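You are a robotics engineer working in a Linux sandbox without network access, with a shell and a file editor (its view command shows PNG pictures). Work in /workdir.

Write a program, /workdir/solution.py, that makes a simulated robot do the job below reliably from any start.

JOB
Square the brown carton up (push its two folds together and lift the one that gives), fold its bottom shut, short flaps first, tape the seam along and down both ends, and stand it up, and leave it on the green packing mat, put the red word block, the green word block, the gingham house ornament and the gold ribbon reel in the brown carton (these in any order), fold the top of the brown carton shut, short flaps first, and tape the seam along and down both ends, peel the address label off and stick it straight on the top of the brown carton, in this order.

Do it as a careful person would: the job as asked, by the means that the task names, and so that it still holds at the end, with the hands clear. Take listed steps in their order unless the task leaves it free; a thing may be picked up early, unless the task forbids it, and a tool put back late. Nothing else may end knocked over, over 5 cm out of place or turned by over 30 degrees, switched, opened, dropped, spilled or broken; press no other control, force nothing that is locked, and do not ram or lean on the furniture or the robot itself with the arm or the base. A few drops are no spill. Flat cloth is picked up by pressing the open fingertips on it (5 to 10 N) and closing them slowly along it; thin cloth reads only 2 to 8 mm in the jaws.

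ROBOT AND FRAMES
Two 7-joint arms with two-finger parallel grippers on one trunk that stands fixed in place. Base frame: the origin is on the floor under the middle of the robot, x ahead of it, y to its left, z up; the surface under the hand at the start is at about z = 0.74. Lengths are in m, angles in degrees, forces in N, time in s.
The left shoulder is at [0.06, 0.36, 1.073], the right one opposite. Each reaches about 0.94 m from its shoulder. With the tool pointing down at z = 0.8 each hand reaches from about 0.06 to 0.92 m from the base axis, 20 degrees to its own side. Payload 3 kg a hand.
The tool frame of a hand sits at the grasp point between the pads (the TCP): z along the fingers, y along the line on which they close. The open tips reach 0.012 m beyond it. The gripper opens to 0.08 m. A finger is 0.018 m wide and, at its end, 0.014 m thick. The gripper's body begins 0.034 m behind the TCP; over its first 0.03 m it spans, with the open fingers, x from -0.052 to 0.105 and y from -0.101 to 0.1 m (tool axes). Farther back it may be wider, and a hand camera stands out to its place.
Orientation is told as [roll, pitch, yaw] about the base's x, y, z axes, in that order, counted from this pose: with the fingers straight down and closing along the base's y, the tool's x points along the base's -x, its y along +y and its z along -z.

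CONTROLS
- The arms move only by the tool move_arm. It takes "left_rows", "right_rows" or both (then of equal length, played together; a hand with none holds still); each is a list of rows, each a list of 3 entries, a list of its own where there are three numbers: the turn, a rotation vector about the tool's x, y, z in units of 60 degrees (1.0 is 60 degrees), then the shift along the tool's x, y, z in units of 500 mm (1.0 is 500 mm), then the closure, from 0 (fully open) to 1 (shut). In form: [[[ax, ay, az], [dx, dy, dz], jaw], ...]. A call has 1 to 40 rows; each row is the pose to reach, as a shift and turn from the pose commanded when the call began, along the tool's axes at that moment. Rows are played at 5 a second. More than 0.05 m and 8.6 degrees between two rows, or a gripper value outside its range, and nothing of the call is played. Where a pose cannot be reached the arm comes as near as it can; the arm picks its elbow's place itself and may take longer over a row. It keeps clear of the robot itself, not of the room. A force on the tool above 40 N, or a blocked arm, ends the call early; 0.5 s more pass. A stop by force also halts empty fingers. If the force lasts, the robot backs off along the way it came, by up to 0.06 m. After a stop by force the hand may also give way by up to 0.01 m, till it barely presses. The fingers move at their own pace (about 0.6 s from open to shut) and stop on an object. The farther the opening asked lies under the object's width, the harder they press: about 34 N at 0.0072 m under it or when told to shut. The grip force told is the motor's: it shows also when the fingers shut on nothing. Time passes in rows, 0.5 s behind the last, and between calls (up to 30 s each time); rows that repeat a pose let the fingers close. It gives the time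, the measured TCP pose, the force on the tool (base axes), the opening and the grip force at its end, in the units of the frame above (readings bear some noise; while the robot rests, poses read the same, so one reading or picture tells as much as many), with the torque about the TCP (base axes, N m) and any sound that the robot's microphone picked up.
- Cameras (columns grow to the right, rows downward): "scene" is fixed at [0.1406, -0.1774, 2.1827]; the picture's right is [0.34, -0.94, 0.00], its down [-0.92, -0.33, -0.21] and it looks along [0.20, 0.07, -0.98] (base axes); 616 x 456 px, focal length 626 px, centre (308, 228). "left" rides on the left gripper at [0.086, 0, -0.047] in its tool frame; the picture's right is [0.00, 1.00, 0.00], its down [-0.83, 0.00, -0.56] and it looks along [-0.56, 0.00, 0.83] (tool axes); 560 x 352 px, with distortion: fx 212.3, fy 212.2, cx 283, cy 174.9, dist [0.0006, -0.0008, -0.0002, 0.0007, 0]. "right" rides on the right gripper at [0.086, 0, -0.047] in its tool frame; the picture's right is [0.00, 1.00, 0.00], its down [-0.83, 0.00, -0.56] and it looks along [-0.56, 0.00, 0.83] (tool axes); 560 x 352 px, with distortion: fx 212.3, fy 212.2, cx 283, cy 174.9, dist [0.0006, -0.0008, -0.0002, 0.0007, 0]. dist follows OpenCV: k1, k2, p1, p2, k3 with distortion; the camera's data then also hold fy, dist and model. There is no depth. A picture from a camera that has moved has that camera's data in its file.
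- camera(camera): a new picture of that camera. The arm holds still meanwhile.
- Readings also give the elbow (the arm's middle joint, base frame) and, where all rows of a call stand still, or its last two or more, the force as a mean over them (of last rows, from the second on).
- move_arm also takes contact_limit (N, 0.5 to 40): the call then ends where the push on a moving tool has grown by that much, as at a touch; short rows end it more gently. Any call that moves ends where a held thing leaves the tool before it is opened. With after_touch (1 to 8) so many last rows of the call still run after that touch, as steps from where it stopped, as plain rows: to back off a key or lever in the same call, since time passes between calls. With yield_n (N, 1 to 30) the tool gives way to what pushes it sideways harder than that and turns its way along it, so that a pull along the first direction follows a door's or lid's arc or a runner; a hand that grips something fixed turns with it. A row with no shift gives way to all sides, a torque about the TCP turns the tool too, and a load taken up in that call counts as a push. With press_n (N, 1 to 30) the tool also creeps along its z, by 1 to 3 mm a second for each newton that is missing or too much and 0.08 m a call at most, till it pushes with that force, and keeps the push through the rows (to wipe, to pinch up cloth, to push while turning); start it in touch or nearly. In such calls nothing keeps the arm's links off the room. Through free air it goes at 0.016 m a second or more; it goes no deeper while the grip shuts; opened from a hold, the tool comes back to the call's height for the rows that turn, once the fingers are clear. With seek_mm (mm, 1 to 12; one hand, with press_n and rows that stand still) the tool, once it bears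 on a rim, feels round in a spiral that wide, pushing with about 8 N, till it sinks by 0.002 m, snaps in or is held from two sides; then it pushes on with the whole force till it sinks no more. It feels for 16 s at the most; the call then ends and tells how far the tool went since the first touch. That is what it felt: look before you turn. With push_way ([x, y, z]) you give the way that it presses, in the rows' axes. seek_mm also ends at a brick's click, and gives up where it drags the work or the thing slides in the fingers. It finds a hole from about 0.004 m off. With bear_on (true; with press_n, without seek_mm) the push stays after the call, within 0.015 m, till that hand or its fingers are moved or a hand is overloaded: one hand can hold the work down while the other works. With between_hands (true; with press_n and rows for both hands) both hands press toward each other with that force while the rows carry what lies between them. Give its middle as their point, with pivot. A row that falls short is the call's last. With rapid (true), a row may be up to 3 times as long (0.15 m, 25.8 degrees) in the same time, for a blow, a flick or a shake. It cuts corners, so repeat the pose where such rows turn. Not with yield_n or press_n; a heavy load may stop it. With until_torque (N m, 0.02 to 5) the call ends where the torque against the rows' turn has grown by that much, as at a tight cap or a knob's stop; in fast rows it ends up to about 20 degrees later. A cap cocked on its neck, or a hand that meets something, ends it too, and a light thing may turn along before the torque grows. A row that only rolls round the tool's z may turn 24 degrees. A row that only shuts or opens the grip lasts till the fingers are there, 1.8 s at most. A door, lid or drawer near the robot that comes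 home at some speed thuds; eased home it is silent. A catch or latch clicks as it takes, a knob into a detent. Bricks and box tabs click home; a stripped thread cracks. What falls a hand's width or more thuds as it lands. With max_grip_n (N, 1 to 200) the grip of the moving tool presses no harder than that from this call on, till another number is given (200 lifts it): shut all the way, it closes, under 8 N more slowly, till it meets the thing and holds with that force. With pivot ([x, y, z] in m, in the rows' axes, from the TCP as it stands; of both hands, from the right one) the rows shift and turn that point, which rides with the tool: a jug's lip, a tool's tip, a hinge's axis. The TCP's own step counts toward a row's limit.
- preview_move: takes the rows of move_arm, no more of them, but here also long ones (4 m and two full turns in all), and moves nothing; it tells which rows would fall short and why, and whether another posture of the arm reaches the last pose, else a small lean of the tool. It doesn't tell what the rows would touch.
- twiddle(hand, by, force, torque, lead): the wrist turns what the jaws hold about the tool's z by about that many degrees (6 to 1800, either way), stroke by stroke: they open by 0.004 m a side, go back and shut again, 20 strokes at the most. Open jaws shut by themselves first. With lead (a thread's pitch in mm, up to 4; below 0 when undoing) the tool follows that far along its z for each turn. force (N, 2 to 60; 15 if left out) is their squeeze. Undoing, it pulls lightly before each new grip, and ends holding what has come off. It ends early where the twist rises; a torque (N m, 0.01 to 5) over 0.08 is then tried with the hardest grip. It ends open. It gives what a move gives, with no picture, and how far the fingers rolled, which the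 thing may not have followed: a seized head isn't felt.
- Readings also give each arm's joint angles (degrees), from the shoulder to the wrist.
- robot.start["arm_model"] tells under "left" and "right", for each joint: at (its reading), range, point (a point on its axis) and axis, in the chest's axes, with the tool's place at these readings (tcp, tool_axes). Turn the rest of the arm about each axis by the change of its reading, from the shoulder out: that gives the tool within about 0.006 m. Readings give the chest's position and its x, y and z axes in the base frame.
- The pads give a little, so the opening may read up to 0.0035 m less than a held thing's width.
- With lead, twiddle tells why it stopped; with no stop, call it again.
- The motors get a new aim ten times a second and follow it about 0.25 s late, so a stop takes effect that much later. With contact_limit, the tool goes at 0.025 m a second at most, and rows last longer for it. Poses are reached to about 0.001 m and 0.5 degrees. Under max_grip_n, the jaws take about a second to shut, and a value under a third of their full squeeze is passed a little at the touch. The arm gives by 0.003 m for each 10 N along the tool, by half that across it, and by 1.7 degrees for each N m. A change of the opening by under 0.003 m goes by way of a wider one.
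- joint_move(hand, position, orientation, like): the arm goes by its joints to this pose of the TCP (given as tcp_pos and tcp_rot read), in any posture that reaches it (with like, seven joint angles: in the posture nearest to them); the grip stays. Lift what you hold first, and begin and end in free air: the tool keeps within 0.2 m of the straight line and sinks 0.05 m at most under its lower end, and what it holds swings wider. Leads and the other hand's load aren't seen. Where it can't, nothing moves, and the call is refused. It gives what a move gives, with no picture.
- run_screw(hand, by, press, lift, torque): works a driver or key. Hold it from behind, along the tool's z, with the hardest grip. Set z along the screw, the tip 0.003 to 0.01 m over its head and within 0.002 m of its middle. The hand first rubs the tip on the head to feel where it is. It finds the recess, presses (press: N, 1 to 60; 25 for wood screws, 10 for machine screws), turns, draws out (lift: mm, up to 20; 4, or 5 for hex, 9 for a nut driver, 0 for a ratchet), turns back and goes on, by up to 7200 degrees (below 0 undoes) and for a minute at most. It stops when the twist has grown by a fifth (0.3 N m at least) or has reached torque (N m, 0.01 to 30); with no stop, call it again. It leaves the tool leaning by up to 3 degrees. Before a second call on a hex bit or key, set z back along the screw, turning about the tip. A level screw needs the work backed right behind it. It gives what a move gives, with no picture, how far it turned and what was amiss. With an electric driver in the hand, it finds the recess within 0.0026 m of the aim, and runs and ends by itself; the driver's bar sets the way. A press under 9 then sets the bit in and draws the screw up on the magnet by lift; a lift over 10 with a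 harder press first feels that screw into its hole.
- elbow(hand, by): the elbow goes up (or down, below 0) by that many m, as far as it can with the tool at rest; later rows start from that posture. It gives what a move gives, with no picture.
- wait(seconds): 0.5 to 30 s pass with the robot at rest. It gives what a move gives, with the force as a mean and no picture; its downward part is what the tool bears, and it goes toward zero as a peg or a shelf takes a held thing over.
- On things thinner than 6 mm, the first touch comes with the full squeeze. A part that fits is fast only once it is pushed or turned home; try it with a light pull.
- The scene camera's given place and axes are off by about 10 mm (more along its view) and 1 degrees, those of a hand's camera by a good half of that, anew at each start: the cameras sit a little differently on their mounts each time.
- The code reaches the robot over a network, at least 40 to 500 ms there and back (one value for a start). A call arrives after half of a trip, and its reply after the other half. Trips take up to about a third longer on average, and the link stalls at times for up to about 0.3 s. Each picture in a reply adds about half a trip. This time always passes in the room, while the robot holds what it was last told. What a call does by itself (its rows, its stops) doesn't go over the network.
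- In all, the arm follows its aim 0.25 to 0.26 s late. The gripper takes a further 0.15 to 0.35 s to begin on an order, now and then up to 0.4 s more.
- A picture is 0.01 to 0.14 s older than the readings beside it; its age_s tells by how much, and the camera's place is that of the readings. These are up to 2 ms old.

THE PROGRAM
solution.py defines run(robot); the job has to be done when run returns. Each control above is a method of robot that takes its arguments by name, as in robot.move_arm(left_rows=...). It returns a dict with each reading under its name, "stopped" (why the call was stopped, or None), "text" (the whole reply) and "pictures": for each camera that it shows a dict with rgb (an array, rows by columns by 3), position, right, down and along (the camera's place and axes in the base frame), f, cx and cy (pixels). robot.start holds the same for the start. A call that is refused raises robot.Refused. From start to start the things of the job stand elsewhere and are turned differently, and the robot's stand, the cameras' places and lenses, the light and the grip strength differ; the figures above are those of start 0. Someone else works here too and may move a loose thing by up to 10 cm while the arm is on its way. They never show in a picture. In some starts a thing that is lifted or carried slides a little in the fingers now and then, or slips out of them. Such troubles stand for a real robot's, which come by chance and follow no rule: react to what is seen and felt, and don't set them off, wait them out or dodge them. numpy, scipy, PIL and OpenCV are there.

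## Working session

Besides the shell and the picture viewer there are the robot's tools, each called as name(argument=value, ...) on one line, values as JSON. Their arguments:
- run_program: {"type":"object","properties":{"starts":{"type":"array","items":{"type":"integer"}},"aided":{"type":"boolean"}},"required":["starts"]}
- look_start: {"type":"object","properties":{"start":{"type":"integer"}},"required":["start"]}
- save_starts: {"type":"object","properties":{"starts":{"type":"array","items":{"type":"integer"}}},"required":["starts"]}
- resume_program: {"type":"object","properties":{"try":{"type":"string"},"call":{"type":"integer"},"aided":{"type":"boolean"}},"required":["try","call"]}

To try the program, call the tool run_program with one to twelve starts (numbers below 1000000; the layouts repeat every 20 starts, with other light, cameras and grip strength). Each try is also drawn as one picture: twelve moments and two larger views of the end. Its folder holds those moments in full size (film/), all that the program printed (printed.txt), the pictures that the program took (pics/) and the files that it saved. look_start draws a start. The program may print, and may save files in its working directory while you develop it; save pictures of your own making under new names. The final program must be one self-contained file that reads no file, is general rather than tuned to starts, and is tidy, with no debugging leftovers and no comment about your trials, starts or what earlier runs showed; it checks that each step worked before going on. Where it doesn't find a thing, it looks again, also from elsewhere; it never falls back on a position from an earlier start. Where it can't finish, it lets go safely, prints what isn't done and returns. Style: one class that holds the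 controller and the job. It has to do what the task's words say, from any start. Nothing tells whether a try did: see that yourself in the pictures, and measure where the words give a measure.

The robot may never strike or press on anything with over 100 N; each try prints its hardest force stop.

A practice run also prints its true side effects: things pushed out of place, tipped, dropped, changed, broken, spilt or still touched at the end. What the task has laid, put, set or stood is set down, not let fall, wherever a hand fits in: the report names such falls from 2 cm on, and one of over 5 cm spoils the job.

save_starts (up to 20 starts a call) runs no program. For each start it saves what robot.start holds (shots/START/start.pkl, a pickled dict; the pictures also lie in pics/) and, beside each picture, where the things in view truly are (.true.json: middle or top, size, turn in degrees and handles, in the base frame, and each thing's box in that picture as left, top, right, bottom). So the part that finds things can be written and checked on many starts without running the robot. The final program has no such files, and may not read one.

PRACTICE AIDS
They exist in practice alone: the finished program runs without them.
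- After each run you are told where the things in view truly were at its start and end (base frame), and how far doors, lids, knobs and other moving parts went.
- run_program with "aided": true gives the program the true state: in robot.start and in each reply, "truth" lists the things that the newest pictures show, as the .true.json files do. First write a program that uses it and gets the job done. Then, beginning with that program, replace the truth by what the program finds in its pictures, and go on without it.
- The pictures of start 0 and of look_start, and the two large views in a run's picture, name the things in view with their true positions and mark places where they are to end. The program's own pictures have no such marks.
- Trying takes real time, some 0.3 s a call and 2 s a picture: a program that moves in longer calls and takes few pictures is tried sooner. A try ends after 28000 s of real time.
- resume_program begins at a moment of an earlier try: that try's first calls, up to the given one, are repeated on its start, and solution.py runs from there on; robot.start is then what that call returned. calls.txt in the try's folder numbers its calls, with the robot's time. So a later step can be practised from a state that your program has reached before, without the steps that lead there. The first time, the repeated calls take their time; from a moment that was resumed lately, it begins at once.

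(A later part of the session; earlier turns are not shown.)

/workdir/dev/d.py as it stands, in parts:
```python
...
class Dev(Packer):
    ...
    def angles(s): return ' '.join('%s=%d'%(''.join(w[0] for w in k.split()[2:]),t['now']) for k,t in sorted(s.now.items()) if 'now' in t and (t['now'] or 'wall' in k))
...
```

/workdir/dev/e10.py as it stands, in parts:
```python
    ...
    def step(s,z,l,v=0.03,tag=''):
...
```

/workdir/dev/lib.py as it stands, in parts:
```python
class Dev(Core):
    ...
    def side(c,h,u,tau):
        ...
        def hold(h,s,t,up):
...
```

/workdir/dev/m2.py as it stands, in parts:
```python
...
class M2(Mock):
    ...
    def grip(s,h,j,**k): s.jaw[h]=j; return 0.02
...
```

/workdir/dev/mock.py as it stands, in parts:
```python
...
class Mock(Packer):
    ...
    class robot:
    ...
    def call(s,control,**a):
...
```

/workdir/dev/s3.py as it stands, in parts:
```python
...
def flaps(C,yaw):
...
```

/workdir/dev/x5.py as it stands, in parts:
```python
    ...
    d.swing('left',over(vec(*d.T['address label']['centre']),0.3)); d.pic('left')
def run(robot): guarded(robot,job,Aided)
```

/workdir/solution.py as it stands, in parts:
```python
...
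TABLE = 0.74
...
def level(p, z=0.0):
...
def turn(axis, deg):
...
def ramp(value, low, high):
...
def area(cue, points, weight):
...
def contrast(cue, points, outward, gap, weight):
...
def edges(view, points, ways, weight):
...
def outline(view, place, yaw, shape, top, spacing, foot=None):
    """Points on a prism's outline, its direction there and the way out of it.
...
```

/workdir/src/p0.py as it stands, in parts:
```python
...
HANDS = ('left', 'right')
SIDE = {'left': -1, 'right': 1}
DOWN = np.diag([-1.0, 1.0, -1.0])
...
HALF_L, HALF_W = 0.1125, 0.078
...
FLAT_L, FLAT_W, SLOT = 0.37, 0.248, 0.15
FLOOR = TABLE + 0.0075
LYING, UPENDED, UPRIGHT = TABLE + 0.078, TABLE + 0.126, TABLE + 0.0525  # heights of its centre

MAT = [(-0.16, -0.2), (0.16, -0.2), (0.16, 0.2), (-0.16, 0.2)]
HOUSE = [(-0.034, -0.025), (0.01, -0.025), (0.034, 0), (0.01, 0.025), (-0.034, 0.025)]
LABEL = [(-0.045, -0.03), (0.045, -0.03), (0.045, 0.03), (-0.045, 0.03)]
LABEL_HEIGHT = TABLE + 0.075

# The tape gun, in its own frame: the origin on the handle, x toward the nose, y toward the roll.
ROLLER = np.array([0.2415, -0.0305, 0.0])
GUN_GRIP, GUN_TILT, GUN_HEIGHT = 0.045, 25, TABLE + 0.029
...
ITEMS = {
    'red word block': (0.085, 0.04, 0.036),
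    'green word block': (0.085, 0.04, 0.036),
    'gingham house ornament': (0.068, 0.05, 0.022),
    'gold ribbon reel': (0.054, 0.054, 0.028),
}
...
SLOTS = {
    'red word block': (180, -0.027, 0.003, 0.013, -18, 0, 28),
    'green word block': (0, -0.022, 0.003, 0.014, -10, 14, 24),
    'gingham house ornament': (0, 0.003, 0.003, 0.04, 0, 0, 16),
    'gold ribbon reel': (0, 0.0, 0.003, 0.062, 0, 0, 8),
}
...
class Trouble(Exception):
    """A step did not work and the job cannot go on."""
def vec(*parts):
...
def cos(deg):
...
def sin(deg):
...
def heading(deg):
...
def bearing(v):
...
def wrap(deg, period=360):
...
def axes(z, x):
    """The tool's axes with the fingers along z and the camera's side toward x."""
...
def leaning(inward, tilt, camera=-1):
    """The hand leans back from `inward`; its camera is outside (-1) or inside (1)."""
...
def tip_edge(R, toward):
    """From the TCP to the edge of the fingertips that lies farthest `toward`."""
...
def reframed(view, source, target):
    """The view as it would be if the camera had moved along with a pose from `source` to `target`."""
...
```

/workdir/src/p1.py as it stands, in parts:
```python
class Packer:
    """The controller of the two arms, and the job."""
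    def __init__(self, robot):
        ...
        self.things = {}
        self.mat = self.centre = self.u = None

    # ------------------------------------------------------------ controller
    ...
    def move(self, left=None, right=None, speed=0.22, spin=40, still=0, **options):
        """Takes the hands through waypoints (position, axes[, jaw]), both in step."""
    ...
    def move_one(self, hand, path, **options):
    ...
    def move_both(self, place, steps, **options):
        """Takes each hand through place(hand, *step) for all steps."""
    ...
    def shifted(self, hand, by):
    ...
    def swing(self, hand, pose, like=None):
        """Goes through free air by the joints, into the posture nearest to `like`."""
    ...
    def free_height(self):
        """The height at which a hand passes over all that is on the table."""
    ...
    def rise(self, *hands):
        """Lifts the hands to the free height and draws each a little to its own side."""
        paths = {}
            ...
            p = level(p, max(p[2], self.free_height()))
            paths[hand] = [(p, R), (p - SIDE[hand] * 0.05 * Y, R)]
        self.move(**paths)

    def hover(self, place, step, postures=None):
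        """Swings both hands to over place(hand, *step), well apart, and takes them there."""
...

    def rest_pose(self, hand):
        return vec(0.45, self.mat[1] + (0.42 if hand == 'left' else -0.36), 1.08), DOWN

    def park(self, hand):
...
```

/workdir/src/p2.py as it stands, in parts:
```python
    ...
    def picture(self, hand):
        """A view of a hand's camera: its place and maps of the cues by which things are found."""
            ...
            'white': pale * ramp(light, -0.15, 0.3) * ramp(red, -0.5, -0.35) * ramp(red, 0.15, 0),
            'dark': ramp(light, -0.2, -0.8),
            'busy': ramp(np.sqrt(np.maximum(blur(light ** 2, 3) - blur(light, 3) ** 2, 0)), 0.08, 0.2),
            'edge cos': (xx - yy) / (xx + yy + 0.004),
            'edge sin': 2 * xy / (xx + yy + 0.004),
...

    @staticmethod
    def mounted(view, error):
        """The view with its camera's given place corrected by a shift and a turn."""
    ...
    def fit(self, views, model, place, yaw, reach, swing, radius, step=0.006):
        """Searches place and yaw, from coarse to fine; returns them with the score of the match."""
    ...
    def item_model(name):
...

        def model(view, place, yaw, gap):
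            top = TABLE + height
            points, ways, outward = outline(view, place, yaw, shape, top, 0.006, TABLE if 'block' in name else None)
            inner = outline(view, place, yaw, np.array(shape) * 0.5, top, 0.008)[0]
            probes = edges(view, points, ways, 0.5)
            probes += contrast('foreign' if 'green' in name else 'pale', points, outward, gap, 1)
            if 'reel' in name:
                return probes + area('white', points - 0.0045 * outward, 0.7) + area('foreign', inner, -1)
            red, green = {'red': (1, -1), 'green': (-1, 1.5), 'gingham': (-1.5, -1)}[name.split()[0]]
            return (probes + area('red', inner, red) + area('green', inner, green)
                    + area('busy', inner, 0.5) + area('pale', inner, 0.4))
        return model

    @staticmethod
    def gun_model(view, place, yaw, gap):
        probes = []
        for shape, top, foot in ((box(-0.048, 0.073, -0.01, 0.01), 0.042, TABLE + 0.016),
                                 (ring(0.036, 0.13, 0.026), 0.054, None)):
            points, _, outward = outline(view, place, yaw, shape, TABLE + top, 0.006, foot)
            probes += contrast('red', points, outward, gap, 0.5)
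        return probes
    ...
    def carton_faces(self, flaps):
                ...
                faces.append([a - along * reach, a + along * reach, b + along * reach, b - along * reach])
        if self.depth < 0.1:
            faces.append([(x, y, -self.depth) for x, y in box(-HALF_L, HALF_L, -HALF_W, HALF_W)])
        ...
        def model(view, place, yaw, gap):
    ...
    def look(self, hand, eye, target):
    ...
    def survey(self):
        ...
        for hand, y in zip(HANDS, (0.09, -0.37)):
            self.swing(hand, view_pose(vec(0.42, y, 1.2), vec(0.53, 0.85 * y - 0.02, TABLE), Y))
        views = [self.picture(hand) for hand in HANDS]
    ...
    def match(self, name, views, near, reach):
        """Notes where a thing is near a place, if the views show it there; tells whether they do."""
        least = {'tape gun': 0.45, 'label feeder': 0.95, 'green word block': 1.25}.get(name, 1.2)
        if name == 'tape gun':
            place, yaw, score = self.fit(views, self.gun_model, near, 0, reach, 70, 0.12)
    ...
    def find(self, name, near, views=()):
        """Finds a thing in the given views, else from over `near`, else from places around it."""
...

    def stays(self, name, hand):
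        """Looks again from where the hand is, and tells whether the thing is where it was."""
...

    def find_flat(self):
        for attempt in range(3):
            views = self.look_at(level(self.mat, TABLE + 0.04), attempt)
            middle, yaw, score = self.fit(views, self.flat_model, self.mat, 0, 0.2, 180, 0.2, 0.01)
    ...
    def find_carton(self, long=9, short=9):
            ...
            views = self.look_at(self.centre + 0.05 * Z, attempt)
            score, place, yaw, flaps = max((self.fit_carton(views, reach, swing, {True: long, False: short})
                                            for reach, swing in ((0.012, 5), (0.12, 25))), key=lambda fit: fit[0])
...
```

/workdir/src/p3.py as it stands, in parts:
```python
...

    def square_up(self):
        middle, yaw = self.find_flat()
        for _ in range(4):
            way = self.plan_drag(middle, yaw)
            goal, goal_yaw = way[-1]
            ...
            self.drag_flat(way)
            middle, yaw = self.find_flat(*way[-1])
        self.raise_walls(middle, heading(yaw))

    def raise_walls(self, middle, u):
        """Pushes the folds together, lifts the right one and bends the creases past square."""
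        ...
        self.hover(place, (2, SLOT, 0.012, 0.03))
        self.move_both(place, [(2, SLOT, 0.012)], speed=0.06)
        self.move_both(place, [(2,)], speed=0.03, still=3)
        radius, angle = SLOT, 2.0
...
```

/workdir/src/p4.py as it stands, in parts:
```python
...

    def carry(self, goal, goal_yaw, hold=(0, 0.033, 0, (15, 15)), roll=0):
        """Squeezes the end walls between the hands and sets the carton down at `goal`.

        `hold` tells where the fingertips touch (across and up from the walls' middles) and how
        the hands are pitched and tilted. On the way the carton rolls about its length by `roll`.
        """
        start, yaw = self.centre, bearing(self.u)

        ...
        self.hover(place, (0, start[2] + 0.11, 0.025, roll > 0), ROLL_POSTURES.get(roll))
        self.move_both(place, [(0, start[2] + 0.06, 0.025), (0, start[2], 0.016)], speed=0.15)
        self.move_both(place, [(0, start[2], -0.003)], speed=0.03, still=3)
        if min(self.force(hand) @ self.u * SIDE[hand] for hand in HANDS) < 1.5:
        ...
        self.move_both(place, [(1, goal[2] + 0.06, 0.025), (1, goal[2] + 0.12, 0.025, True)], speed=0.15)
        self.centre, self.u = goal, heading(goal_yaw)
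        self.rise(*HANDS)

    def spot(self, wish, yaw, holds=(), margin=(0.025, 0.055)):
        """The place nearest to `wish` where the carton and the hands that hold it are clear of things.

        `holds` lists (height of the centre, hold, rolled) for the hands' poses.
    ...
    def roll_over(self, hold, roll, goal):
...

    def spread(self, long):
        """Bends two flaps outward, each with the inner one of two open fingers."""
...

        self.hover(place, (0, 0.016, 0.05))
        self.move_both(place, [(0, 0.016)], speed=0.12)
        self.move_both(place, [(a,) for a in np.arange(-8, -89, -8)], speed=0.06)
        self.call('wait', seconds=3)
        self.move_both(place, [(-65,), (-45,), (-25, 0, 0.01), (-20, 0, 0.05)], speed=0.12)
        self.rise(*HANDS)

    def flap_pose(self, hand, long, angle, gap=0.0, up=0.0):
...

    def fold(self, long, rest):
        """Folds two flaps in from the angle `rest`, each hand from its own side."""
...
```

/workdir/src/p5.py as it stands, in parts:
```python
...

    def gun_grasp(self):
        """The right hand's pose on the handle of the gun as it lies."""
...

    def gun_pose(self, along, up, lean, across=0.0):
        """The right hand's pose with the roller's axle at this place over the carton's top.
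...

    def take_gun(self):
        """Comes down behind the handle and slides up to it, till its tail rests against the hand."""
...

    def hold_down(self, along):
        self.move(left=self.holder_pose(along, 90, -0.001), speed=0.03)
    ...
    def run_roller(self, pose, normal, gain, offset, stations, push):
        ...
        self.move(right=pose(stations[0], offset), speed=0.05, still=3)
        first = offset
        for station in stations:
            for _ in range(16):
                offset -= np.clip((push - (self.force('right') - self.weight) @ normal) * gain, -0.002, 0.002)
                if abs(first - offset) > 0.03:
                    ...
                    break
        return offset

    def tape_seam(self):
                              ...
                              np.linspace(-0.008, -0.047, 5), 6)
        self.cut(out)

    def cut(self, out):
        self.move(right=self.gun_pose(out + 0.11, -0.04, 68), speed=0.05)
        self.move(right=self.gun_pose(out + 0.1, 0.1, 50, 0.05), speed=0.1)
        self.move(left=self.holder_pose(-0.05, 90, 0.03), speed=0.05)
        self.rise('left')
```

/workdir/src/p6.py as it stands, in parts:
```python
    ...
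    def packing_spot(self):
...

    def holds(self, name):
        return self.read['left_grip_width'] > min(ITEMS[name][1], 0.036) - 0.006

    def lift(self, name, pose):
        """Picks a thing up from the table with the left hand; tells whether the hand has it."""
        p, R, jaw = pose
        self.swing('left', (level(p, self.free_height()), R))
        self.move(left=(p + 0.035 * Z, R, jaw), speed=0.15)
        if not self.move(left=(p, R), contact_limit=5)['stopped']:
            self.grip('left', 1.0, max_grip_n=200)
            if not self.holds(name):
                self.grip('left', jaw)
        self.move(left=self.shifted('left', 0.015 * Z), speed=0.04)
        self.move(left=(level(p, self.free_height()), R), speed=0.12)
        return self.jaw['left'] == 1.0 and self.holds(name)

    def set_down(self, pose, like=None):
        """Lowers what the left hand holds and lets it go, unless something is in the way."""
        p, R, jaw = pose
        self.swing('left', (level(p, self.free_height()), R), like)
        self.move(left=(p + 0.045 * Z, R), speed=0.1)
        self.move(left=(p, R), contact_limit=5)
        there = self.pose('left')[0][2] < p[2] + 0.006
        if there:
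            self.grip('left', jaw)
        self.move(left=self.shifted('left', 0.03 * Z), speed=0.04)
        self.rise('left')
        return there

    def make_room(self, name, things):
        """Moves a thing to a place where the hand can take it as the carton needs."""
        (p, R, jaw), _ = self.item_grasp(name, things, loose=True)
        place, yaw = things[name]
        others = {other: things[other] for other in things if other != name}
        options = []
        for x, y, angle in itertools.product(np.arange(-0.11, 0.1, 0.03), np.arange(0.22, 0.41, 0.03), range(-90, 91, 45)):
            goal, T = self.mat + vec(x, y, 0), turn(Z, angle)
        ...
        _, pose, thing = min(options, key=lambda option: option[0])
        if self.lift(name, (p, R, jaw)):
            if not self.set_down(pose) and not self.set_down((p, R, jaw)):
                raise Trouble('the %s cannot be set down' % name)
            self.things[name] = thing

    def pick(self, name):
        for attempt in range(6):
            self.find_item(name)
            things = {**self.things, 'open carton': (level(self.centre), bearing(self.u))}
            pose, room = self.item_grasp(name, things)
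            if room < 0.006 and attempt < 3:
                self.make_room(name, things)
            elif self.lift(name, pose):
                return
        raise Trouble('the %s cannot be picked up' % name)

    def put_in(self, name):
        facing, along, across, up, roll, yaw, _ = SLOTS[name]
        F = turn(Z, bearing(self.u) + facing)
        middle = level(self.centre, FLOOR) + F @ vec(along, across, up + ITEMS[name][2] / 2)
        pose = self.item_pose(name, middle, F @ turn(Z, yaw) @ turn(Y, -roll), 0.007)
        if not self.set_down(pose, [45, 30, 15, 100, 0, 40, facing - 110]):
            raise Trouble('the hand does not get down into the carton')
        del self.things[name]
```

View /workdir/view/a.png

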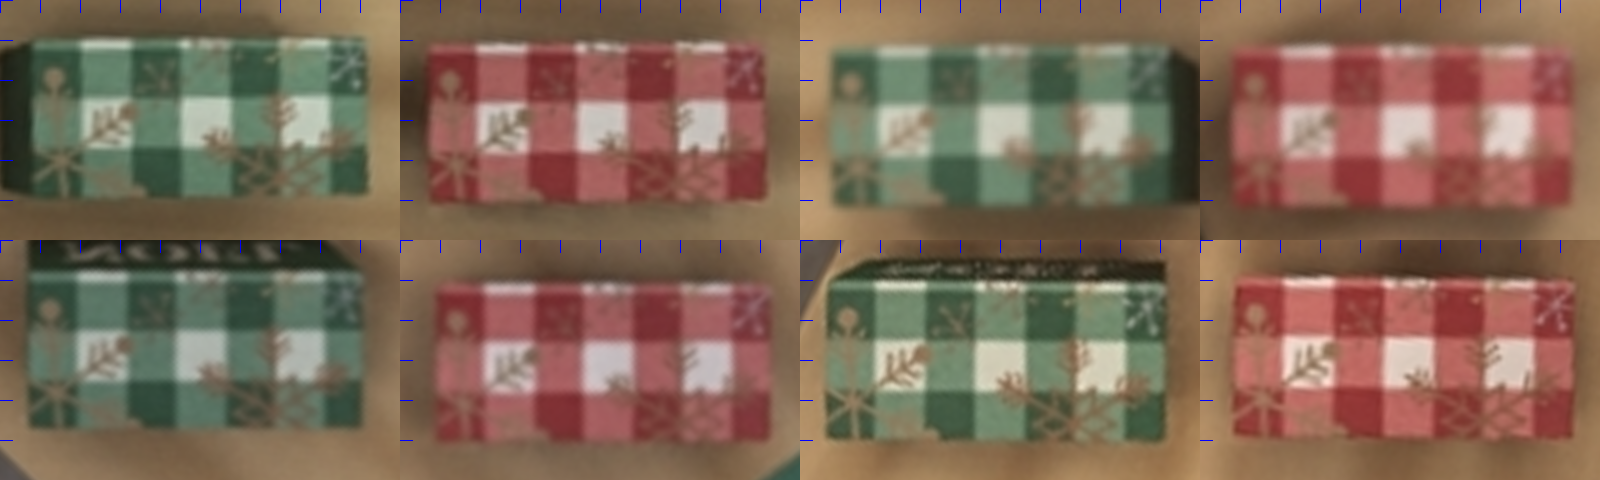

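```bash
cd /workdir; python3 - <<'E'
p=open('src/p2.py').read()
a=p.index('        def model(view, place, yaw, gap):\n            top = TABLE + height'); b=p.index('    @staticmethod\n    def gun_model')
p=p[:a]+'''        def model(view, place, yaw, gap):
            top = TABLE + height
            points, ways, outward = outline(view, place, yaw, shape, top, 0.006, TABLE if 'block' in name else None)
            inner = outline(view, place, yaw, np.array(shape) * 0.5, top, 0.008)[0]
            probes = edges(view, points, ways, 0.5)
            if 'block' in name:
                colour, other = ('red', 'green') if 'red' in name else ('green', 'red')
                light, dark = (level(place, top) + 0.0125 * np.array(squares) @ turn(Z, yaw).T for squares in (
                    [(x, 0, 0) for x in (-2, 0, 2)], [(x, y, 0) for x in (-3, -1, 1, 3) for y in (-1, 1)]))
                return (probes + contrast(colour, points, outward, gap, 0.8) + area(colour, dark, 0.5)
                        + area(colour, light, -0.5) + area(other, dark, -1.5)
                        + area('bright', light, 1.5) + area('bright', dark, -1.5))
            probes += contrast('pale', points, outward, gap, 1)
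            if 'reel' in name:
                return probes + area('white', points - 0.0045 * outward, 0.7) + area('foreign', inner, -1)
            return (probes + area('red', inner, -1.5) + area('green', inner, -1)
                    + area('busy', inner, 0.5) + area('pale', inner, 0.4))
        return model

'''+p[b:]
p=p.replace("""            'dark': ramp(light, -0.2, -0.8),
""","""            'dark': ramp(light, -0.2, -0.8),
            'bright': ramp(light, -1.1, 0.5),
""")
open('src/p2.py','w').write(p)
E
cat src/p[0-6].py dev/d.py > solution.py; cd dev; OMP_NUM_THREADS=1 python3 v4.py
```

```text
21 gun 0.64 (-0.7 -0.0  0.4) feed 1.27 ( 0.3  0.3 -0.2) red 1.99 ( 2.0  0.3  3.5) gree 1.50 ( 2.0 -0.7  0.9) orna 1.84 ( 0.3 -1.3  0.1) reel 1.84 ( 1.3 -1.0  0.0) t21 
   gun 0.81 ( 0.7  0.7  0.0) feed 1.66 ( 0.7  2.0  0.6) red 2.01 ( 0.7  1.3  1.6) gree 1.60 ( 0.7 -2.0 -0.1) orna 1.99 ( 1.3  0.0 -0.8) reel 2.02 ( 2.0  0.0  0.0)
23 gun 0.43 (-4.3  2.3 -0.7) feed 1.25 ( 1.7  0.0 -0.5) red 1.79 ( 2.0 -1.7  2.9) gree 1.47 ( 1.3 -0.3  1.2) orna 1.73 ( 0.3 -0.7 -1.2) reel 1.69 ( 3.0  0.3 -0.0) t20 
   gun 0.81 (-0.7 -1.3 -0.4) red 1.96 ( 1.3  0.7  1.9) gree 1.55 ( 1.3  0.0  1.2) orna 1.87 ( 1.3  0.0 -0.3) reel 1.74 ( 2.7  0.7 -0.0)
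25 gun 0.63 ( 0.3  1.0  0.7) feed 1.35 ( 0.0 -0.7 -0.2) red 2.10 ( 1.0 -2.0  1.9) gree 1.56 ( 2.3 -1.7  0.6) orna 1.98 ( 1.3 -2.0  0.1) reel 1.53 ( 1.7 -1.7 -0.0) t19 
   gun 0.84 ( 0.7  0.7  0.4) feed 1.66 ( 0.7  0.0 -0.2) red 1.97 ( 0.7 -0.7  1.0) gree 0.84 (64.0 66.0 10.1) orna 2.00 ( 1.3 -0.7 -0.9) reel 0.03 (181.3 -5.3 -0.0)
26 gun 0.59 ( 1.0 -1.0  0.8) feed 1.32 (-1.7 -3.7  0.3) red 1.94 ( 0.7 -2.7  2.2) gree 1.32 ( 1.7 -3.3  0.8) orna 1.80 (-1.0 -4.0 -0.0) reel 1.74 ( 0.0 -5.0 -0.0) t21 
   gun 0.77 ( 0.7  0.7  0.8) feed 1.66 ( 0.7 -1.3  1.1) red 1.94 (-0.7 -0.7  1.2) gree 1.60 ( 1.3 -3.3  0.8) orna 1.94 ( 0.0 -1.3 -0.0) reel 1.84 ( 0.7 -2.7 -0.0)
28 gun 0.61 ( 0.0 -1.0  0.6) feed 1.22 ( 1.3 -1.3  0.1) red 1.72 ( 2.3 -3.0  3.6) gree 1.65 ( 3.0 -2.3  2.1) orna 1.79 ( 2.0 -2.3 -0.4) reel 1.81 ( 2.3 -2.0  0.0) t21 
   gun 0.74 ( 0.7  0.0  0.3) feed 1.63 ( 1.3  0.0  0.1) red 1.93 ( 0.7 -0.7  1.7) gree 1.71 ( 2.0 -1.3  2.1) orna 1.93 ( 2.0 -1.3 -0.4) reel 1.93 ( 2.0 -0.7  0.0)
29 gun 0.69 ( 0.7 -0.0 -0.1) feed 1.14 ( 1.0  0.7 -0.4) red 1.88 ( 0.7  1.0  1.6) gree 1.55 (-0.0 -0.3  1.2) orna 1.66 ( 0.7 -0.3  0.2) reel 1.60 (-0.3  1.3 -0.0) t22 
   gun 0.80 ( 2.0  0.0  0.2) feed 1.50 ( 1.3  2.7 -0.4) red 1.94 ( 1.3  2.0  1.6) gree 1.68 ( 0.7  0.0  1.2) orna 1.88 ( 1.3  0.7 -0.8) reel 0.10 (162.0 52.7 -0.0)
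31 gun 0.53 ( 1.3 -2.0  0.7) feed 1.21 (-1.3  1.3  0.8) red 1.81 (-1.3  0.0  2.4) gree 1.43 (-1.3 -0.7  2.1) orna 1.84 (-0.7 -0.7  1.2) reel 1.77 (-2.0  0.7 -0.0) t21 
   gun 0.74 ( 1.3 -0.7  0.7) red 1.98 (-0.7  0.7  2.4) gree 1.54 (-1.3  0.0  1.2) orna 2.01 (-0.7  0.7  0.2) reel 0.18 (-43.3 -6.0 -0.0)
37 gun 0.59 (-1.0  0.3  0.5) feed 1.28 ( 1.3  1.3 -0.8) red 1.80 ( 0.7  2.0  0.8) gree 1.52 ( 1.3  2.0  2.9) orna 1.68 ( 1.7  0.7 -1.3) reel 1.74 ( 1.7  2.7 -0.0) t22 
   gun 0.77 ( 0.7  2.0  0.2) feed 1.62 ( 0.0  2.0 -0.8) red 1.96 (-0.7  2.7  0.8) gree 0.74 (-189.3 124.7 13.4) orna 1.86 ( 0.7  2.0 -0.3) reel 1.14 ( 2.0  3.3 -0.0)
```

```bash
cd /workdir; python3 - <<'E'
def sub(f,*pairs):
    p=open(f).read()
    for a,b in zip(pairs[::2],pairs[1::2]):
        assert p.count(a)==1,(f,a,p.count(a))
        p=p.replace(a,b)
    open(f,'w').write(p)
def between(f,a,b,new):
    p=open(f).read(); i=p.index(a); j=p.index(b,i) if b else len(p); open(f,'w').write(p[:i]+new+p[j:])

sub('src/p0.py',"""LYING, UPENDED, UPRIGHT = TABLE + 0.078, TABLE + 0.126, TABLE + 0.0525  # heights of its centre
""","""LYING, UPENDED, UPRIGHT = TABLE + 0.078, TABLE + 0.126, TABLE + 0.0525  # heights of its centre
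OPEN_END, SHUT_END = 0.125, 0.0525  # from its centre to an end
LONG, SHORT = True, False

# Where the hands squeeze its end walls: across and up from their middles, and the hands' pitch and tilts.
PLAIN_HOLD = (0, 0.033, 0, (15, 15))
ROLL_HOLDS = ((-0.028, 0.05, -25, (38, 38)), (0.05, 0.025, 62, (38, 36)), (0.025, 0.053, 60, (38, 27)))
""")
sub('src/p1.py',"""        self.mat = self.centre = self.u = None
""","""        self.mat = self.gun_home = self.gun_weight = self.carried = None
        # The carton: its centre, the way of its length (from the left hand to the right), the angles by
        # which the flaps of the working end are folded in, and the distance of the other end.
        self.centre = self.u = None
        self.flaps = {(long, hand): 0 for long in (LONG, SHORT) for hand in HANDS}
        self.depth = OPEN_END
""",'''        """Lifts the hands to the free height and draws each a little to its own side."""''',
'''        """Lifts the hands to the free height, draws each a little to its own side and opens the empty ones."""''',
"(p - SIDE[hand] * 0.05 * Y, R)]","(p - SIDE[hand] * 0.05 * Y, R, float(self.jaw[hand] == 1))]",
"""    def rest_pose(self""",'''    def lower(self, place, steps):
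        """Takes both hands down beside the carton, feeling for anything in the way."""
        if self.move_both(place, steps, contact_limit=9)['stopped']:
            raise Trouble('something is in the way of the hands')

    def rest_pose(self''')
between('src/p2.py','    def stays(','    def find_flat','''    def follow(self, name, hand, pose):
        """Looks once more from where the hand is, and moves a pose along with the thing."""
        place, yaw = self.things[name]
        if self.match(name, [self.picture(hand)], place, 0.12):
            twist = 0 if 'reel' in name else wrap(self.things[name][1] - yaw, 180)
            if np.linalg.norm(self.things[name][0] - place) < 0.012 and abs(twist) < 8:
                T = turn(Z, twist)
                return (self.things[name][0] + T @ (pose[0] - place), T @ pose[1], *pose[2:])
        raise Trouble('the %s is not where it was' % name)

    def look_at(self, target, attempt=0):
        """Views of a place from the free hands; each further attempt is from elsewhere."""
        back, aside, up = ((0.12, 0.17, 0.25), (0.02, 0.2, 0.3), (0.16, 0.14, 0.32))[attempt]
        return [self.look(hand, target + vec(-back, -SIDE[hand] * aside, up), target)
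                for hand in HANDS if self.jaw[hand] < 1]

''')
sub('src/p2.py',"level(self.mat, TABLE + 0.04), attempt","level(self.mat, TABLE + 0.08), attempt",
"        least = {'tape gun': 0.45, 'label feeder': 0.95, 'green word block': 1.25}.get(name, 1.2)\n","        least = {'tape gun': 0.45, 'label feeder': 0.95}.get(name, 1.1)\n",
"vec(0.53, 0.85 * y - 0.02, TABLE)","vec(0.51, 0.85 * y - 0.02, TABLE)",
"if self.depth < 0.1:","if self.depth == SHUT_END:","{True: long, False: short}","{LONG: long, SHORT: short}")

sub('src/p3.py',"""    def square_up(self):
        middle, yaw = self.find_flat()
""","""    def square_up(self):
        self.centre = None
        middle, yaw = self.find_flat()
""","self.find_flat(*way[-1])","self.find_flat()","""        self.raise_walls(middle, heading(yaw))
""","""        self.raise_walls(middle, heading(yaw))
        self.find_carton()
""","        self.move_both(place, [(2, SLOT, 0.012)], speed=0.06)\n","        self.lower(place, [(2, SLOT, 0.012)])\n")

sub('src/p4.py',"hold=(0, 0.033, 0, (15, 15)), roll=0","hold=PLAIN_HOLD, roll=0",
'''        """Squeezes the end walls between the hands and sets the carton down at `goal`.

        `hold` tells where the fingertips touch (across and up from the walls' middles) and how
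        the hands are pitched and tilted. On the way the carton rolls about its length by `roll`.
        """
''','''        """Squeezes the end walls between the hands, rolls the carton about its length and sets it down."""
''',
"        self.move_both(place, [(0, start[2] + 0.06, 0.025), (0, start[2], 0.016)], speed=0.15)\n",
"        self.lower(place, [(0, start[2] + 0.06, 0.025), (0, start[2], 0.016)])\n",
"""        self.centre, self.u = goal, heading(goal_yaw)
        self.rise(*HANDS)
""","""        self.centre, self.u = goal, heading(goal_yaw)
        if roll < 0:
            self.depth, self.flaps = SHUT_END, dict.fromkeys(self.flaps, 0)
        self.rise(*HANDS)
        self.find_carton()
""",
"""        self.hover(place, (0, 0.016, 0.05))
        self.move_both(place, [(0, 0.016)], speed=0.12)
        self.move_both(place, [(a,) for a in np.arange(-8, -89, -8)], speed=0.06)
        self.call('wait', seconds=3)
        self.move_both(place, [(-65,), (-45,), (-25, 0, 0.01), (-20, 0, 0.05)], speed=0.12)
        self.rise(*HANDS)
""","""        first = max(self.angles(long))
        if first < -33:
            return
        self.hover(place, (first, 0.016, 0.05))
        self.lower(place, [(first, 0.016)])
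        self.move_both(place, [(a,) for a in np.linspace(first, -88, 12)[1:]], speed=0.06)
        self.call('wait', seconds=3)
        self.move_both(place, [(-65,), (-45,), (-25, 0, 0.01), (-20, 0, 0.05)], speed=0.12)
        self.rise(*HANDS)
        if max(self.see_flaps(long, -46)) > -33:
            raise Trouble('the flaps do not stay open')
""","""    def spread(self, long):""",'''    def angles(self, long):
        return [self.flaps[long, hand] for hand in HANDS]

    def see_flaps(self, long, expected):
        """The angles at which two flaps have come to rest."""
        self.flaps.update({(long, hand): expected for hand in HANDS})
        self.find_carton(*((48, 9) if long else (9, 48)))
        return self.angles(long)

    def spread(self, long):''')
between('src/p4.py','    def fold(self',None,'''    def fold(self, long):
        """Folds two flaps in, each hand from its own side, and holds them till their creases have set."""
        def place(hand, *step):
            return self.flap_pose(hand, long, *step)

        first, last = min(self.angles(long)), 90 if long else 162
        self.hover(place, (first, 0.02, 0.05))
        self.lower(place, [(first, 0.02)])
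        self.move_both(place, [(a,) for a in np.linspace(first, last, int(last - first) // 9 + 2)], speed=0.05)
        self.call('wait', seconds=5)
        back = [(70,), (50,), (35, 0.005), (30, 0.02, 0.03)] if long else [(140,), (120,), (100,), (90, 0, 0.01)]
        self.move_both(place, back, speed=0.1)
        self.rise(*HANDS)
        if min(self.see_flaps(long, 46 if long else 90)) < (35 if long else 82):
            raise Trouble('the flaps spring back too far')

    def fold_shut(self):
        """Folds the short flaps, turns the carton to where it can be taped, and folds the long ones."""
        def turn_to(yaw):
            holds = [(UPRIGHT, PLAIN_HOLD, 0)] if self.centre[2] == UPRIGHT else []
            self.carry(self.spot(vec(0.54, -0.13, self.centre[2]), yaw, holds, (0.03, 0.02)), yaw)

        if bearing(self.u) < -125:
            turn_to(-90)
        self.spread(LONG)
        self.fold(SHORT)
        turn_to(-145)
        self.fold(LONG)
''')

between('src/p5.py','    def gun_grasp','    def gun_pose','''    @staticmethod
    def gun_grasp(place, yaw):
        """The right hand's pose on the handle of the gun as it lies."""
        return level(place + heading(yaw) * GUN_GRIP, GUN_HEIGHT), leaning(heading(yaw), GUN_TILT)

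''')
between('src/p5.py','    def take_gun','    def hold_down','''    def has_gun(self):
        return self.jaw['right'] == 1 and 0.012 < self.read['right_grip_width'] < 0.03

    def take_gun(self):
        """Comes down behind the handle and slides up to it, till its tail rests against the hand."""
        self.park('left')
        self.find('tape gun', self.things['tape gun'][0])
        p, R = self.gun_grasp(*self.things['tape gun'])
        self.swing('right', (p + 0.25 * Z, R))
        self.move(right=(p + 0.13 * Z, R, 0.0))
        p, R = self.follow('tape gun', 'right', (p, R))
        ahead = heading(self.things['tape gun'][1])
        self.move(right=(p - 0.016 * ahead + 0.05 * Z, R, 0.3), speed=0.15)
        if self.move(right=(p - 0.016 * ahead, R), contact_limit=6)['stopped']:
            raise Trouble('something is in the way of the hand')
        self.move(right=(p + 0.002 * ahead, R), speed=0.02)
        self.grip('right', 1.0, max_grip_n=200)
        if not self.has_gun():
            raise Trouble('the tape gun is not in the hand')
        self.gun_home = self.gun_home or self.things['tape gun']
        self.move(right=(p + 0.02 * Z, R), speed=0.05)
        self.move(right=(p + 0.33 * Z, R), speed=0.15)

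    def return_gun(self):
        p, R = self.gun_grasp(*self.gun_home)
        self.move(right=(p + 0.33 * Z, R))
        self.move(right=(p + 0.04 * Z, R), speed=0.15)
        if not self.has_gun():
            raise Trouble('the tape gun has slipped out of the hand')
        self.move(right=(p, R), speed=0.03)
        self.grip('right', 0.3)
        self.things['tape gun'], self.gun_home = self.gun_home, None
        self.move(right=(p + 0.07 * Z, R), speed=0.1)
        self.rise('right')

''')
p=open('src/p5.py').read().replace('self.weight','self.gun_weight'); open('src/p5.py','w').write(p)
sub('src/p5.py',"""        first = offset
""","""        first, self.sounds = offset, ''
""","""                offset -= np.clip(""","""                if not self.has_gun():
                    raise Trouble('the tape gun has slipped out of the hand')
                offset -= np.clip(""","""                    break
        return offset""","""                    break
        if 'rip' not in self.sounds:
            raise Trouble('the tape does not run')
        return offset""")
between('src/p5.py','        self.cut(out)',None,'''        self.move(right=self.gun_pose(out + 0.11, -0.04, 68), speed=0.05)
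        self.move(right=self.gun_pose(out + 0.1, 0.1, 50, 0.05), speed=0.1)
        self.move(left=self.holder_pose(-0.05, 90, 0.03), speed=0.05)
        self.rise('left')

    def tape(self):
        self.take_gun()
        self.tape_seam()
        self.park('left')
        self.return_gun()
        if min(self.see_flaps(LONG, 88)) < 80:
            raise Trouble('the tape does not hold the flaps')
''')
between('src/p6.py','    def lift(','    def make_room','''    def lift(self, name, pose):
        """Picks a thing up from the table with the left hand."""
        p, R, _ = pose
        self.swing('left', (level(p, self.free_height()), R))
        self.move(left=(p + 0.1 * Z, R, 0.0), speed=0.15)
        p, R, jaw = self.follow(name, 'left', pose)
        self.move(left=(p + 0.04 * Z, R, jaw), speed=0.1)
        if self.move(left=(p, R), contact_limit=5)['stopped']:
            raise Trouble('something is in the way of the hand')
        self.grip('left', 1.0, max_grip_n=200)
        self.carried = p, R, jaw
        self.check_hold(name)
        self.move(left=self.shifted('left', 0.015 * Z), speed=0.04)
        self.move(left=(level(p, self.free_height()), R), speed=0.12)
        self.check_hold(name)

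    def set_down(self, pose, like=None):
        """Lowers what the left hand holds and lets it go."""
        p, R, jaw = pose
        self.swing('left', (level(p, self.free_height()), R), like)
        self.move(left=(p + 0.045 * Z, R), speed=0.1)
        self.move(left=(p, R), contact_limit=5)
        if self.pose('left')[0][2] > p[2] + 0.006:
            raise Trouble('something is in the way of setting a thing down')
        width = self.read['left_grip_width']
        self.grip('left', jaw)
        self.carried = None
        self.move(left=self.shifted('left', 0.03 * Z), speed=0.04)
        self.rise('left')
        if width < 0.01:
            raise Trouble('a thing has slipped out of the hand')

''')
between('src/p6.py','    def holds(','    def lift(','''    def check_hold(self, name):
        if self.read['left_grip_width'] < min(ITEMS[name][1], 0.036) - 0.006:
            self.carried = None
            raise Trouble('the %s is not in the hand' % name)

''')
between('src/p6.py','        if self.lift(name, (p, R, jaw)):',None,'''        self.lift(name, (p, R, jaw))
        self.set_down(pose)
        self.things[name] = thing

    def pack(self, name):
        """Takes a thing from the table and sets it down at its place in the carton."""
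        self.park('right')
        for moves in range(3):
            self.find(name, self.things[name][0])
            things = {**self.things, 'open carton': (level(self.centre), bearing(self.u))}
            pose, room = self.item_grasp(name, things)
            if room > 0.006 or moves == 2:
                break
            self.make_room(name, things)
        self.lift(name, pose)
        facing, along, across, up, roll, yaw, _ = SLOTS[name]
        F = turn(Z, bearing(self.u) + facing)
        middle = level(self.centre, FLOOR) + F @ vec(along, across, up + ITEMS[name][2] / 2)
        self.set_down(self.item_pose(name, middle, F @ turn(Z, yaw) @ turn(Y, -roll), 0.007),
                      [45, 30, 15, 100, 0, 40, facing - 110])
        del self.things[name]
        self.find_carton()
''')
p=open('src/p6.py').read(); open('src/p6.py','w').write('\n'+p.lstrip('\n'))

open('src/p7.py','w').write('''
    # ------------------------------------------------------------- labelling

    @staticmethod
    def pinch(ahead):
        """The left hand's axes for holding the label, with its far end lying `ahead`."""
        return axes(ahead * cos(55) - Z * sin(55), np.cross(ahead, Z))

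    def peel_label(self):
        """Pinches the label's free end, one finger under it, and draws it off the feeder."""
        self.park('right')
        self.find('label feeder', self.things['label feeder'][0])
        place, yaw = self.things['label feeder']
        ahead = heading(yaw)
        R = self.pinch(ahead)
        p = level(place - 0.027 * ahead, LABEL_HEIGHT + 0.003) - 0.012 * R[:, 2]
        self.swing('left', (p - 0.05 * ahead + 0.14 * Z, R),
                   [60, 38, -30, 120, 120, 16, -10] if yaw < -10 else [40, 35, -15, 110, -70, 28, -155])
        p, R = self.follow('label feeder', 'left', (p, R))
        self.move(left=(p - 0.05 * ahead, R, 0.6), speed=0.1)
        if self.move(left=(p, R), contact_limit=6)['stopped']:
            raise Trouble('something is in the way of the hand')
        self.move(left=(p + 0.002 * Z, R, 0.85), still=3)
        self.move(left=(p + 0.004 * Z, R, 1.0), still=4, max_grip_n=200)
        self.move(left=self.shifted('left', -0.1 * R[:, 2]), speed=0.025)
        self.move(left=self.shifted('left', 0.1 * Z))

    def label_offset(self):
        """How the hand must shift and turn, in its own axes, to make up for how the label sits in it."""
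        p, R = self.aim['left']
        middle = p + 0.043 * R[:, 2]
        flat = vec(-0.043, 0, LABEL_HEIGHT), axes(X, -Y)
        for eye in (0.16 * self.u + 0.14 * Z, 0.13 * self.u + 0.17 * Z - 0.05 * X):
            view = reframed(self.look('right', middle + eye, middle), (p, R), flat)
            place, yaw, score = self.fit([view], self.label_model, np.zeros(3), 0, 0.02, 25, 0.05, 0.004)
            if score > 0.55:
                T = turn(Z, -yaw)
                return flat[1].T @ (T @ (flat[0] - place) - flat[0]), flat[1].T @ T @ flat[1]
        raise Trouble('the label is not in the hand')

    def lay_label(self):
        """Sets the label's far end on the top beside the seam, lays it down backward and lets go."""
        def place(angle, up=0.0):
            reach = np.interp(angle, [12, 55], [0.071, 0.076])
            tip = middle + 0.048 * self.u + reach * (Z * sin(angle) - self.u * cos(angle))
            return tip - 0.012 * R[:, 2] + R @ shift + Z * up, R @ twist

        middle = self.centre - 0.034 * np.cross(Z, self.u) + SHUT_END * Z
        R, shift, twist = self.pinch(self.u), np.zeros(3), np.eye(3)
        self.swing('left', place(55, 0.1), [53, 35, -12, 105, 86, 37, -27])
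        self.move(left=place(55, 0.03), speed=0.1)
        shift, twist = self.label_offset()
        self.park('right')
        self.move(left=[place(55, 0.015), place(55)], speed=0.03, still=2)
        self.move(left=[place(angle) for angle in np.linspace(55, 12, 7)], speed=0.02, still=2)
        self.grip('left', 0.8)
        self.move(left=self.shifted('left', -0.045 * self.u), speed=0.01)
        self.rise('left')

    def label_on_top(self):
        """The label's middle and yaw on the carton's top, or None."""
        top = self.centre + SHUT_END * Z
        for attempt in range(2):
            views = [reframed(view, (top, DOWN), (level(top, LABEL_HEIGHT), DOWN))
                     for view in self.look_at(top, attempt)]
            place, yaw, score = self.fit(views, self.label_model, level(top), bearing(self.u), 0.09, 45, 0.05)
            if score > 0.7:
                return level(place, top[2]), yaw
        return None

    def press_label(self):
        found = self.label_on_top()
        if not found:
            raise Trouble('the label is not on the carton')
        middle, yaw = found
        R = leaning(heading(yaw), 8)
        self.park('right')
        spots = [middle + heading(yaw) * along - tip_edge(R, -Z) for along in np.linspace(0.036, -0.036, 6)]
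        self.swing('left', (spots[0] + 0.1 * Z, R))
        for p in spots:
            self.move(left=(p + 0.01 * Z, R, 0.72), speed=0.1)
            self.move(left=(p - 0.008 * Z, R), contact_limit=6)
            self.move(left=(p + 0.01 * Z, R), speed=0.05)
        self.rise('left')
        if abs(wrap(yaw - bearing(self.u))) > 6:
            raise Trouble('the label is askew')

    def label(self):
        self.peel_label()
        self.lay_label()
''')
open('src/p8.py','w').write('''
    # --------------------------------------------------------------- the job

    def turn_bottom_up(self):
        if self.centre[2] == LYING:
            self.roll_over(ROLL_HOLDS[0], 90, vec(0.49, -0.14, UPENDED))

    def stand_up(self):
        if self.centre[2] == UPENDED:
            self.roll_over(ROLL_HOLDS[1], -90, vec(0.49, -0.14, LYING))
        if self.centre[2] == LYING:
            self.roll_over(ROLL_HOLDS[2], -90, self.packing_spot())

    def open_top(self):
        self.spread(LONG)
        self.spread(SHORT)

    def put_on_mat(self):
        wish = vec(np.clip(self.mat[0], 0.5, 0.53), np.clip(-0.16, *(self.mat[1] + (-0.04, 0.04))), UPRIGHT)
        self.carry(self.spot(wish, -90, [(UPRIGHT, PLAIN_HOLD, 0)], (0.02, 0.02)), -90)
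        if (abs(self.centre - self.mat)[:2] + (HALF_W, HALF_L) > MAT[2]).any():
            raise Trouble('the carton is not on the mat')

    def retreat(self):
        """Takes the hands clear, and sets down what they hold."""
        for hand in HANDS:
            holding = self.has_gun() if hand == 'right' else self.carried
            if self.jaw[hand] == 1 and not holding:
                self.grip(hand, 0.4)
            self.move_one(hand, self.shifted(hand, 0.02 * Z - 0.01 * self.aim[hand][1][:, 2]), speed=0.04)
        self.rise(*HANDS)
        if self.has_gun():
            self.move(right=self.shifted('right', 0.1 * Z))
            self.park('left')
            self.return_gun()
        if self.carried:
            self.set_down(self.carried)

    def persist(self, step, *args):
        """Does a step; where it goes wrong, clears the hands, looks afresh and tries again."""
        for tries_left in range(3, -1, -1):
            try:
                return step(*args)
            except Trouble as trouble:
                if not tries_left:
                    raise
                print('Trying again, because %s.' % trouble)
            self.retreat()
            if self.centre is not None and step != self.square_up:
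                self.find_carton(90, 90)

    def steps(self):
        return [('find the things', self.survey),
                ('square the carton up', self.square_up),
                ('turn it bottom up', self.turn_bottom_up),
                ('fold its bottom shut', self.fold_shut),
                ('tape its bottom', self.tape),
                ('stand it up', self.stand_up),
                ('open its top', self.open_top),
                *(('put the %s in' % name, self.pack, name) for name in SLOTS),
                ('fold its top shut', self.fold_shut),
                ('tape its top', self.tape),
                ('leave it on the mat', self.put_on_mat),
                ('stick the label on', self.label),
                ('press the label down', self.press_label)]

    def work(self):
        steps = self.steps()
        try:
            while steps:
                self.persist(*steps[0][1:])
                steps.pop(0)
            for hand in HANDS:
                self.park(hand)
            print('The job is done.')
        except (Trouble, self.robot.Refused) as trouble:
            print('Stopped, because %s. Not done: %s.' % (trouble, ', '.join(step[0] for step in steps)))
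            try:
                self.retreat()
            except (Trouble, self.robot.Refused) as trouble:
                print('The hands are not clear, because %s.' % trouble)
''')
open('src/p9.py','w').write('''

def run(robot):
    Packer(robot).work()
''')
E
cat src/p[0-9].py > /tmp/s.py; python3 -m pyflakes /tmp/s.py 2>&1 | head; python3 -m py_compile /tmp/s.py; cat dev/mock.py dev/m2.py
```

```text
python3.13: No module named pyflakes
import sys; sys.path.insert(0,'/workdir'); sys.path.insert(0,'/workdir/dev')
import kin
from solution import *
from q2 import alltruth
K=np.linspace(0,1,8)[:,None]
def links(h,q):
    t,R,P,A=kin.ARM[h].fk(q); e=P[1]+A[2]*np.sign(A[2]@(P[3]-P[1]))*0.316; f=P[4]-A[4]*np.sign(A[4]@(P[4]-P[3]))*0.3
    segs=[(P[1],P[1]+(e-P[1])*0.8),(P[3]-0.05*A[3],P[3]+0.05*A[3]),(f,P[4]),(P[4]-0.04*A[5],P[4]+0.04*A[5]),(t-R[:,2]*0.12,t-R[:,2]*0.25)]
    return np.vstack([a+K*(b-a) for a,b in segs])
BOX=np.array([(x,y,z) for x in(-.025,.025) for y in np.linspace(-.102,.102,9) for z in(-.037,-.1)])
class Mock(Packer):
    def __init__(s,lay):
        s.T=alltruth(lay); s.things={}; Dev.true_things(s); s.sounds=''; s.centre=None
        if 'tape gun' not in s.things: s.things['tape gun']=(s.mat+vec(-0.04,-0.32,0),5)
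        s.qs={h:kin.ARM[h].q0.copy() for h in HANDS}; s.aim={h:s.rest_pose(h) for h in HANDS}; s.jaw={h:0. for h in HANDS}; s.read={}
        s.rep={}; s.stage('init'); s.skip=()
        for h in HANDS: s.swing(h,s.aim[h])
    def stage(s,n): 
        s.cur=s.rep.setdefault(n,dict(m=99,c=1,a=1,hh=1))
        if n!='init' and n[0]!='+': s.park('left'); s.park('right')
    def pose(s,h): return s.aim[h]
    def force(s,h): return s.u*SIDE[h]*5
    def check(s,hs):
        c=s.cur
        for h in hs:
            q,err,m,P=kin.ARM[h].ik(*s.aim[h],s.qs[h],it=10,null=0.1)
            if err>0.002: q,err,m,P=kin.ARM[h].ik(*s.aim[h],q,it=40,null=0.1)
            s.qs[h]=q; m=m if err<0.002 else -err*1000
            if m<c['m']: c['m']=m; c['q']=h[0]+str(np.round(q).astype(int).tolist())
            pts=hand_points(*s.aim[h],s.jaw[h])
            for k,v in s.things.items():
                if k in s.skip: continue
                d=clearance(pts,{k:v})
                if d<c['c']: c['c']=d; c['w']=h[0]+':'+k.split()[-1]
            d=pts[:len(HAND_HULL),2].min()-TABLE
            if d<c['c']: c['c']=d; c['w']=h[0]+':table'
        c['a']=min(c['a'],np.linalg.norm(links('left',s.qs['left'])[:,None]-links('right',s.qs['right'])[None],axis=-1).min())
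        a,b=[np.vstack([hand_points(*s.aim[h],s.jaw[h]),s.aim[h][0]+BOX@s.aim[h][1].T]) for h in HANDS]
        c['hh']=min(c['hh'],np.linalg.norm(a[:,None]-b[None],axis=-1).min())
    def play(s,rows,opt):
        n=len(next(iter(rows.values())))
        for i in sorted(set(range(2,n,3))|{n-1}):
            for h in rows: s.aim[h],s.jaw[h]=rows[h][i][:2],rows[h][i][2]
            s.check(rows)
        return {'stopped':'x' if 'contact_limit' in opt else None}
    class robot:
        class Refused(Exception): pass
    def call(s,control,**a):
        if control=='joint_move':
            h=a['hand']; R=Rotation.from_euler('xyz',a['orientation'],degrees=True).as_matrix()@DOWN
            A=kin.ARM[h]; q,err=A.ik(vec(*a['position']),R,np.clip(a['like'],A.lo,A.hi),null=0.02)[:2]
            if err>0.002: q=min([o[0] for o in A.sols(vec(*a['position']),R)]+[q+1000],key=lambda q:np.linalg.norm(q-a['like']))
            s.qs[h]=q; s.aim[h]=(vec(*a['position']),R); s.check([h])
        return {'stopped':None}
def report(fn,lays=range(20)):
    import multiprocessing as mp
    global FN; FN=fn
    with mp.Pool(2) as p: R=p.map(one,list(lays))
    for st in R[0]:
        if st=='init': continue
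        rs=[(l,r[st]) for l,r in zip(lays,R) if st in r]
        f=lambda k,n,g:' '.join(g(l,r) for l,r in sorted(rs,key=lambda x:x[1][k])[:n])
        w=min(rs,key=lambda x:x[1]['m'])[1]
        print('%-8s'%st,'joint',f('m',3,lambda l,r:'%d:%.0f'%(l,r['m'])),w.get('q'),'| clr',f('c',3,lambda l,r:'%d:%.0f%s'%(l,r['c']*1000,r.get('w'))),'| arm',f('a',1,lambda l,r:'%d:%.0f'%(l,r['a']*1000)),'| hand',f('hh',1,lambda l,r:'%d:%.0f'%(l,r['hh']*1000)))
def one(l):
    m=Mock(l); FN(m); return m.rep
from mock import *
ql=vec(69,10,-8,109,-29,72,-62); qr=vec(-5,49,37,62,34,97,68)
print('guard',np.linalg.norm(links('left',ql)[:,None]-links('right',qr)[None],axis=-1).min())
class M2(Mock):
    def force(s,h): return s.u*SIDE[h]*5
    def grip(s,h,j,**k): s.jaw[h]=j; return 0.02
    def run_roller(s,pose,normal,gain,offset,stations,push):
        s.move(right=[pose(x,offset-0.008) for x in stations]); s.stage('+aft%d'%len(s.rep)); return offset-0.008
def one(c):
    yaw,x,y,z=c
    d=M2(0); d.things={'tape gun':d.things['tape gun']}; d.u=heading(-90); d.centre=vec(.5,-.14,z); d.skip=('tape gun',)
    d.stage('turn'); d.carry(vec(x,y,z),yaw); d.stage('long'); d.fold(True,-43)
    d.stage('take'); d.take_gun(); d.stage('+in'); d.tape_seam(); d.stage('+ret'); d.return_gun()
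    return ' '.join('%s %d/%d/%d'%(k.strip('+'),r['m'],r['a']*1000,r['hh']*1000) for k,r in d.rep.items() if k not in('init','take'))
import multiprocessing as mp
C=[(yaw,x,y,z) for yaw in(-135,-145,-155) for x,y in((.53,-.12),(.56,-.12),(.53,-.17)) for z in(UPENDED,UPRIGHT)]
with mp.Pool(2) as p:
    for c,r in zip(C,p.map(one,C)): print(c[:3],'%.2f'%c[3],r)
```

```bash
cd /workdir; wc -l src/*.py; cat src/p[0-9].py > /tmp/s.py; python3 -m py_compile /tmp/s.py && echo ok; grep -n "def " /tmp/s.py | awk '{print $3}' | cut -d'(' -f1 | tr '\n' ' '
```

```text
  251 src/p0.py
  147 src/p1.py
  285 src/p2.py
  137 src/p3.py
  141 src/p4.py
  135 src/p5.py
  121 src/p6.py
   90 src/p7.py
   81 src/p8.py
    4 src/p9.py
 1392 total
ok
      period=360): z=0.0): deg): x): tilt, toward): target, R, things): low, sigma): x1, x=0.0, spacing): points): cue, points, source, points, points, points, place, __init__ call pose force move play move_one move_both shifted grip swing free_height rise hover lower rest_pose park picture mounted rate fit mat_model flat_model item_model model gun_model label_model carton_faces carton_model model calibrate misses look survey around match find follow look_at find_flat fit_carton find_carton fold_pose flat_room plan_drag squaring_room drag_flat place square_up raise_walls place squeeze_pose carry place spot roll_over hinge angles see_flaps spread place flap_pose fold place fold_shut turn_to gun_grasp gun_pose holder_pose has_gun take_gun return_gun hold_down run_roller tape_seam on_top tape item_pose strain item_grasp packing_spot cost check_hold lift set_down make_room pack pinch peel_label label_offset lay_label place label_on_top press_label label turn_bottom_up stand_up open_top put_on_mat retreat persist steps work  
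```

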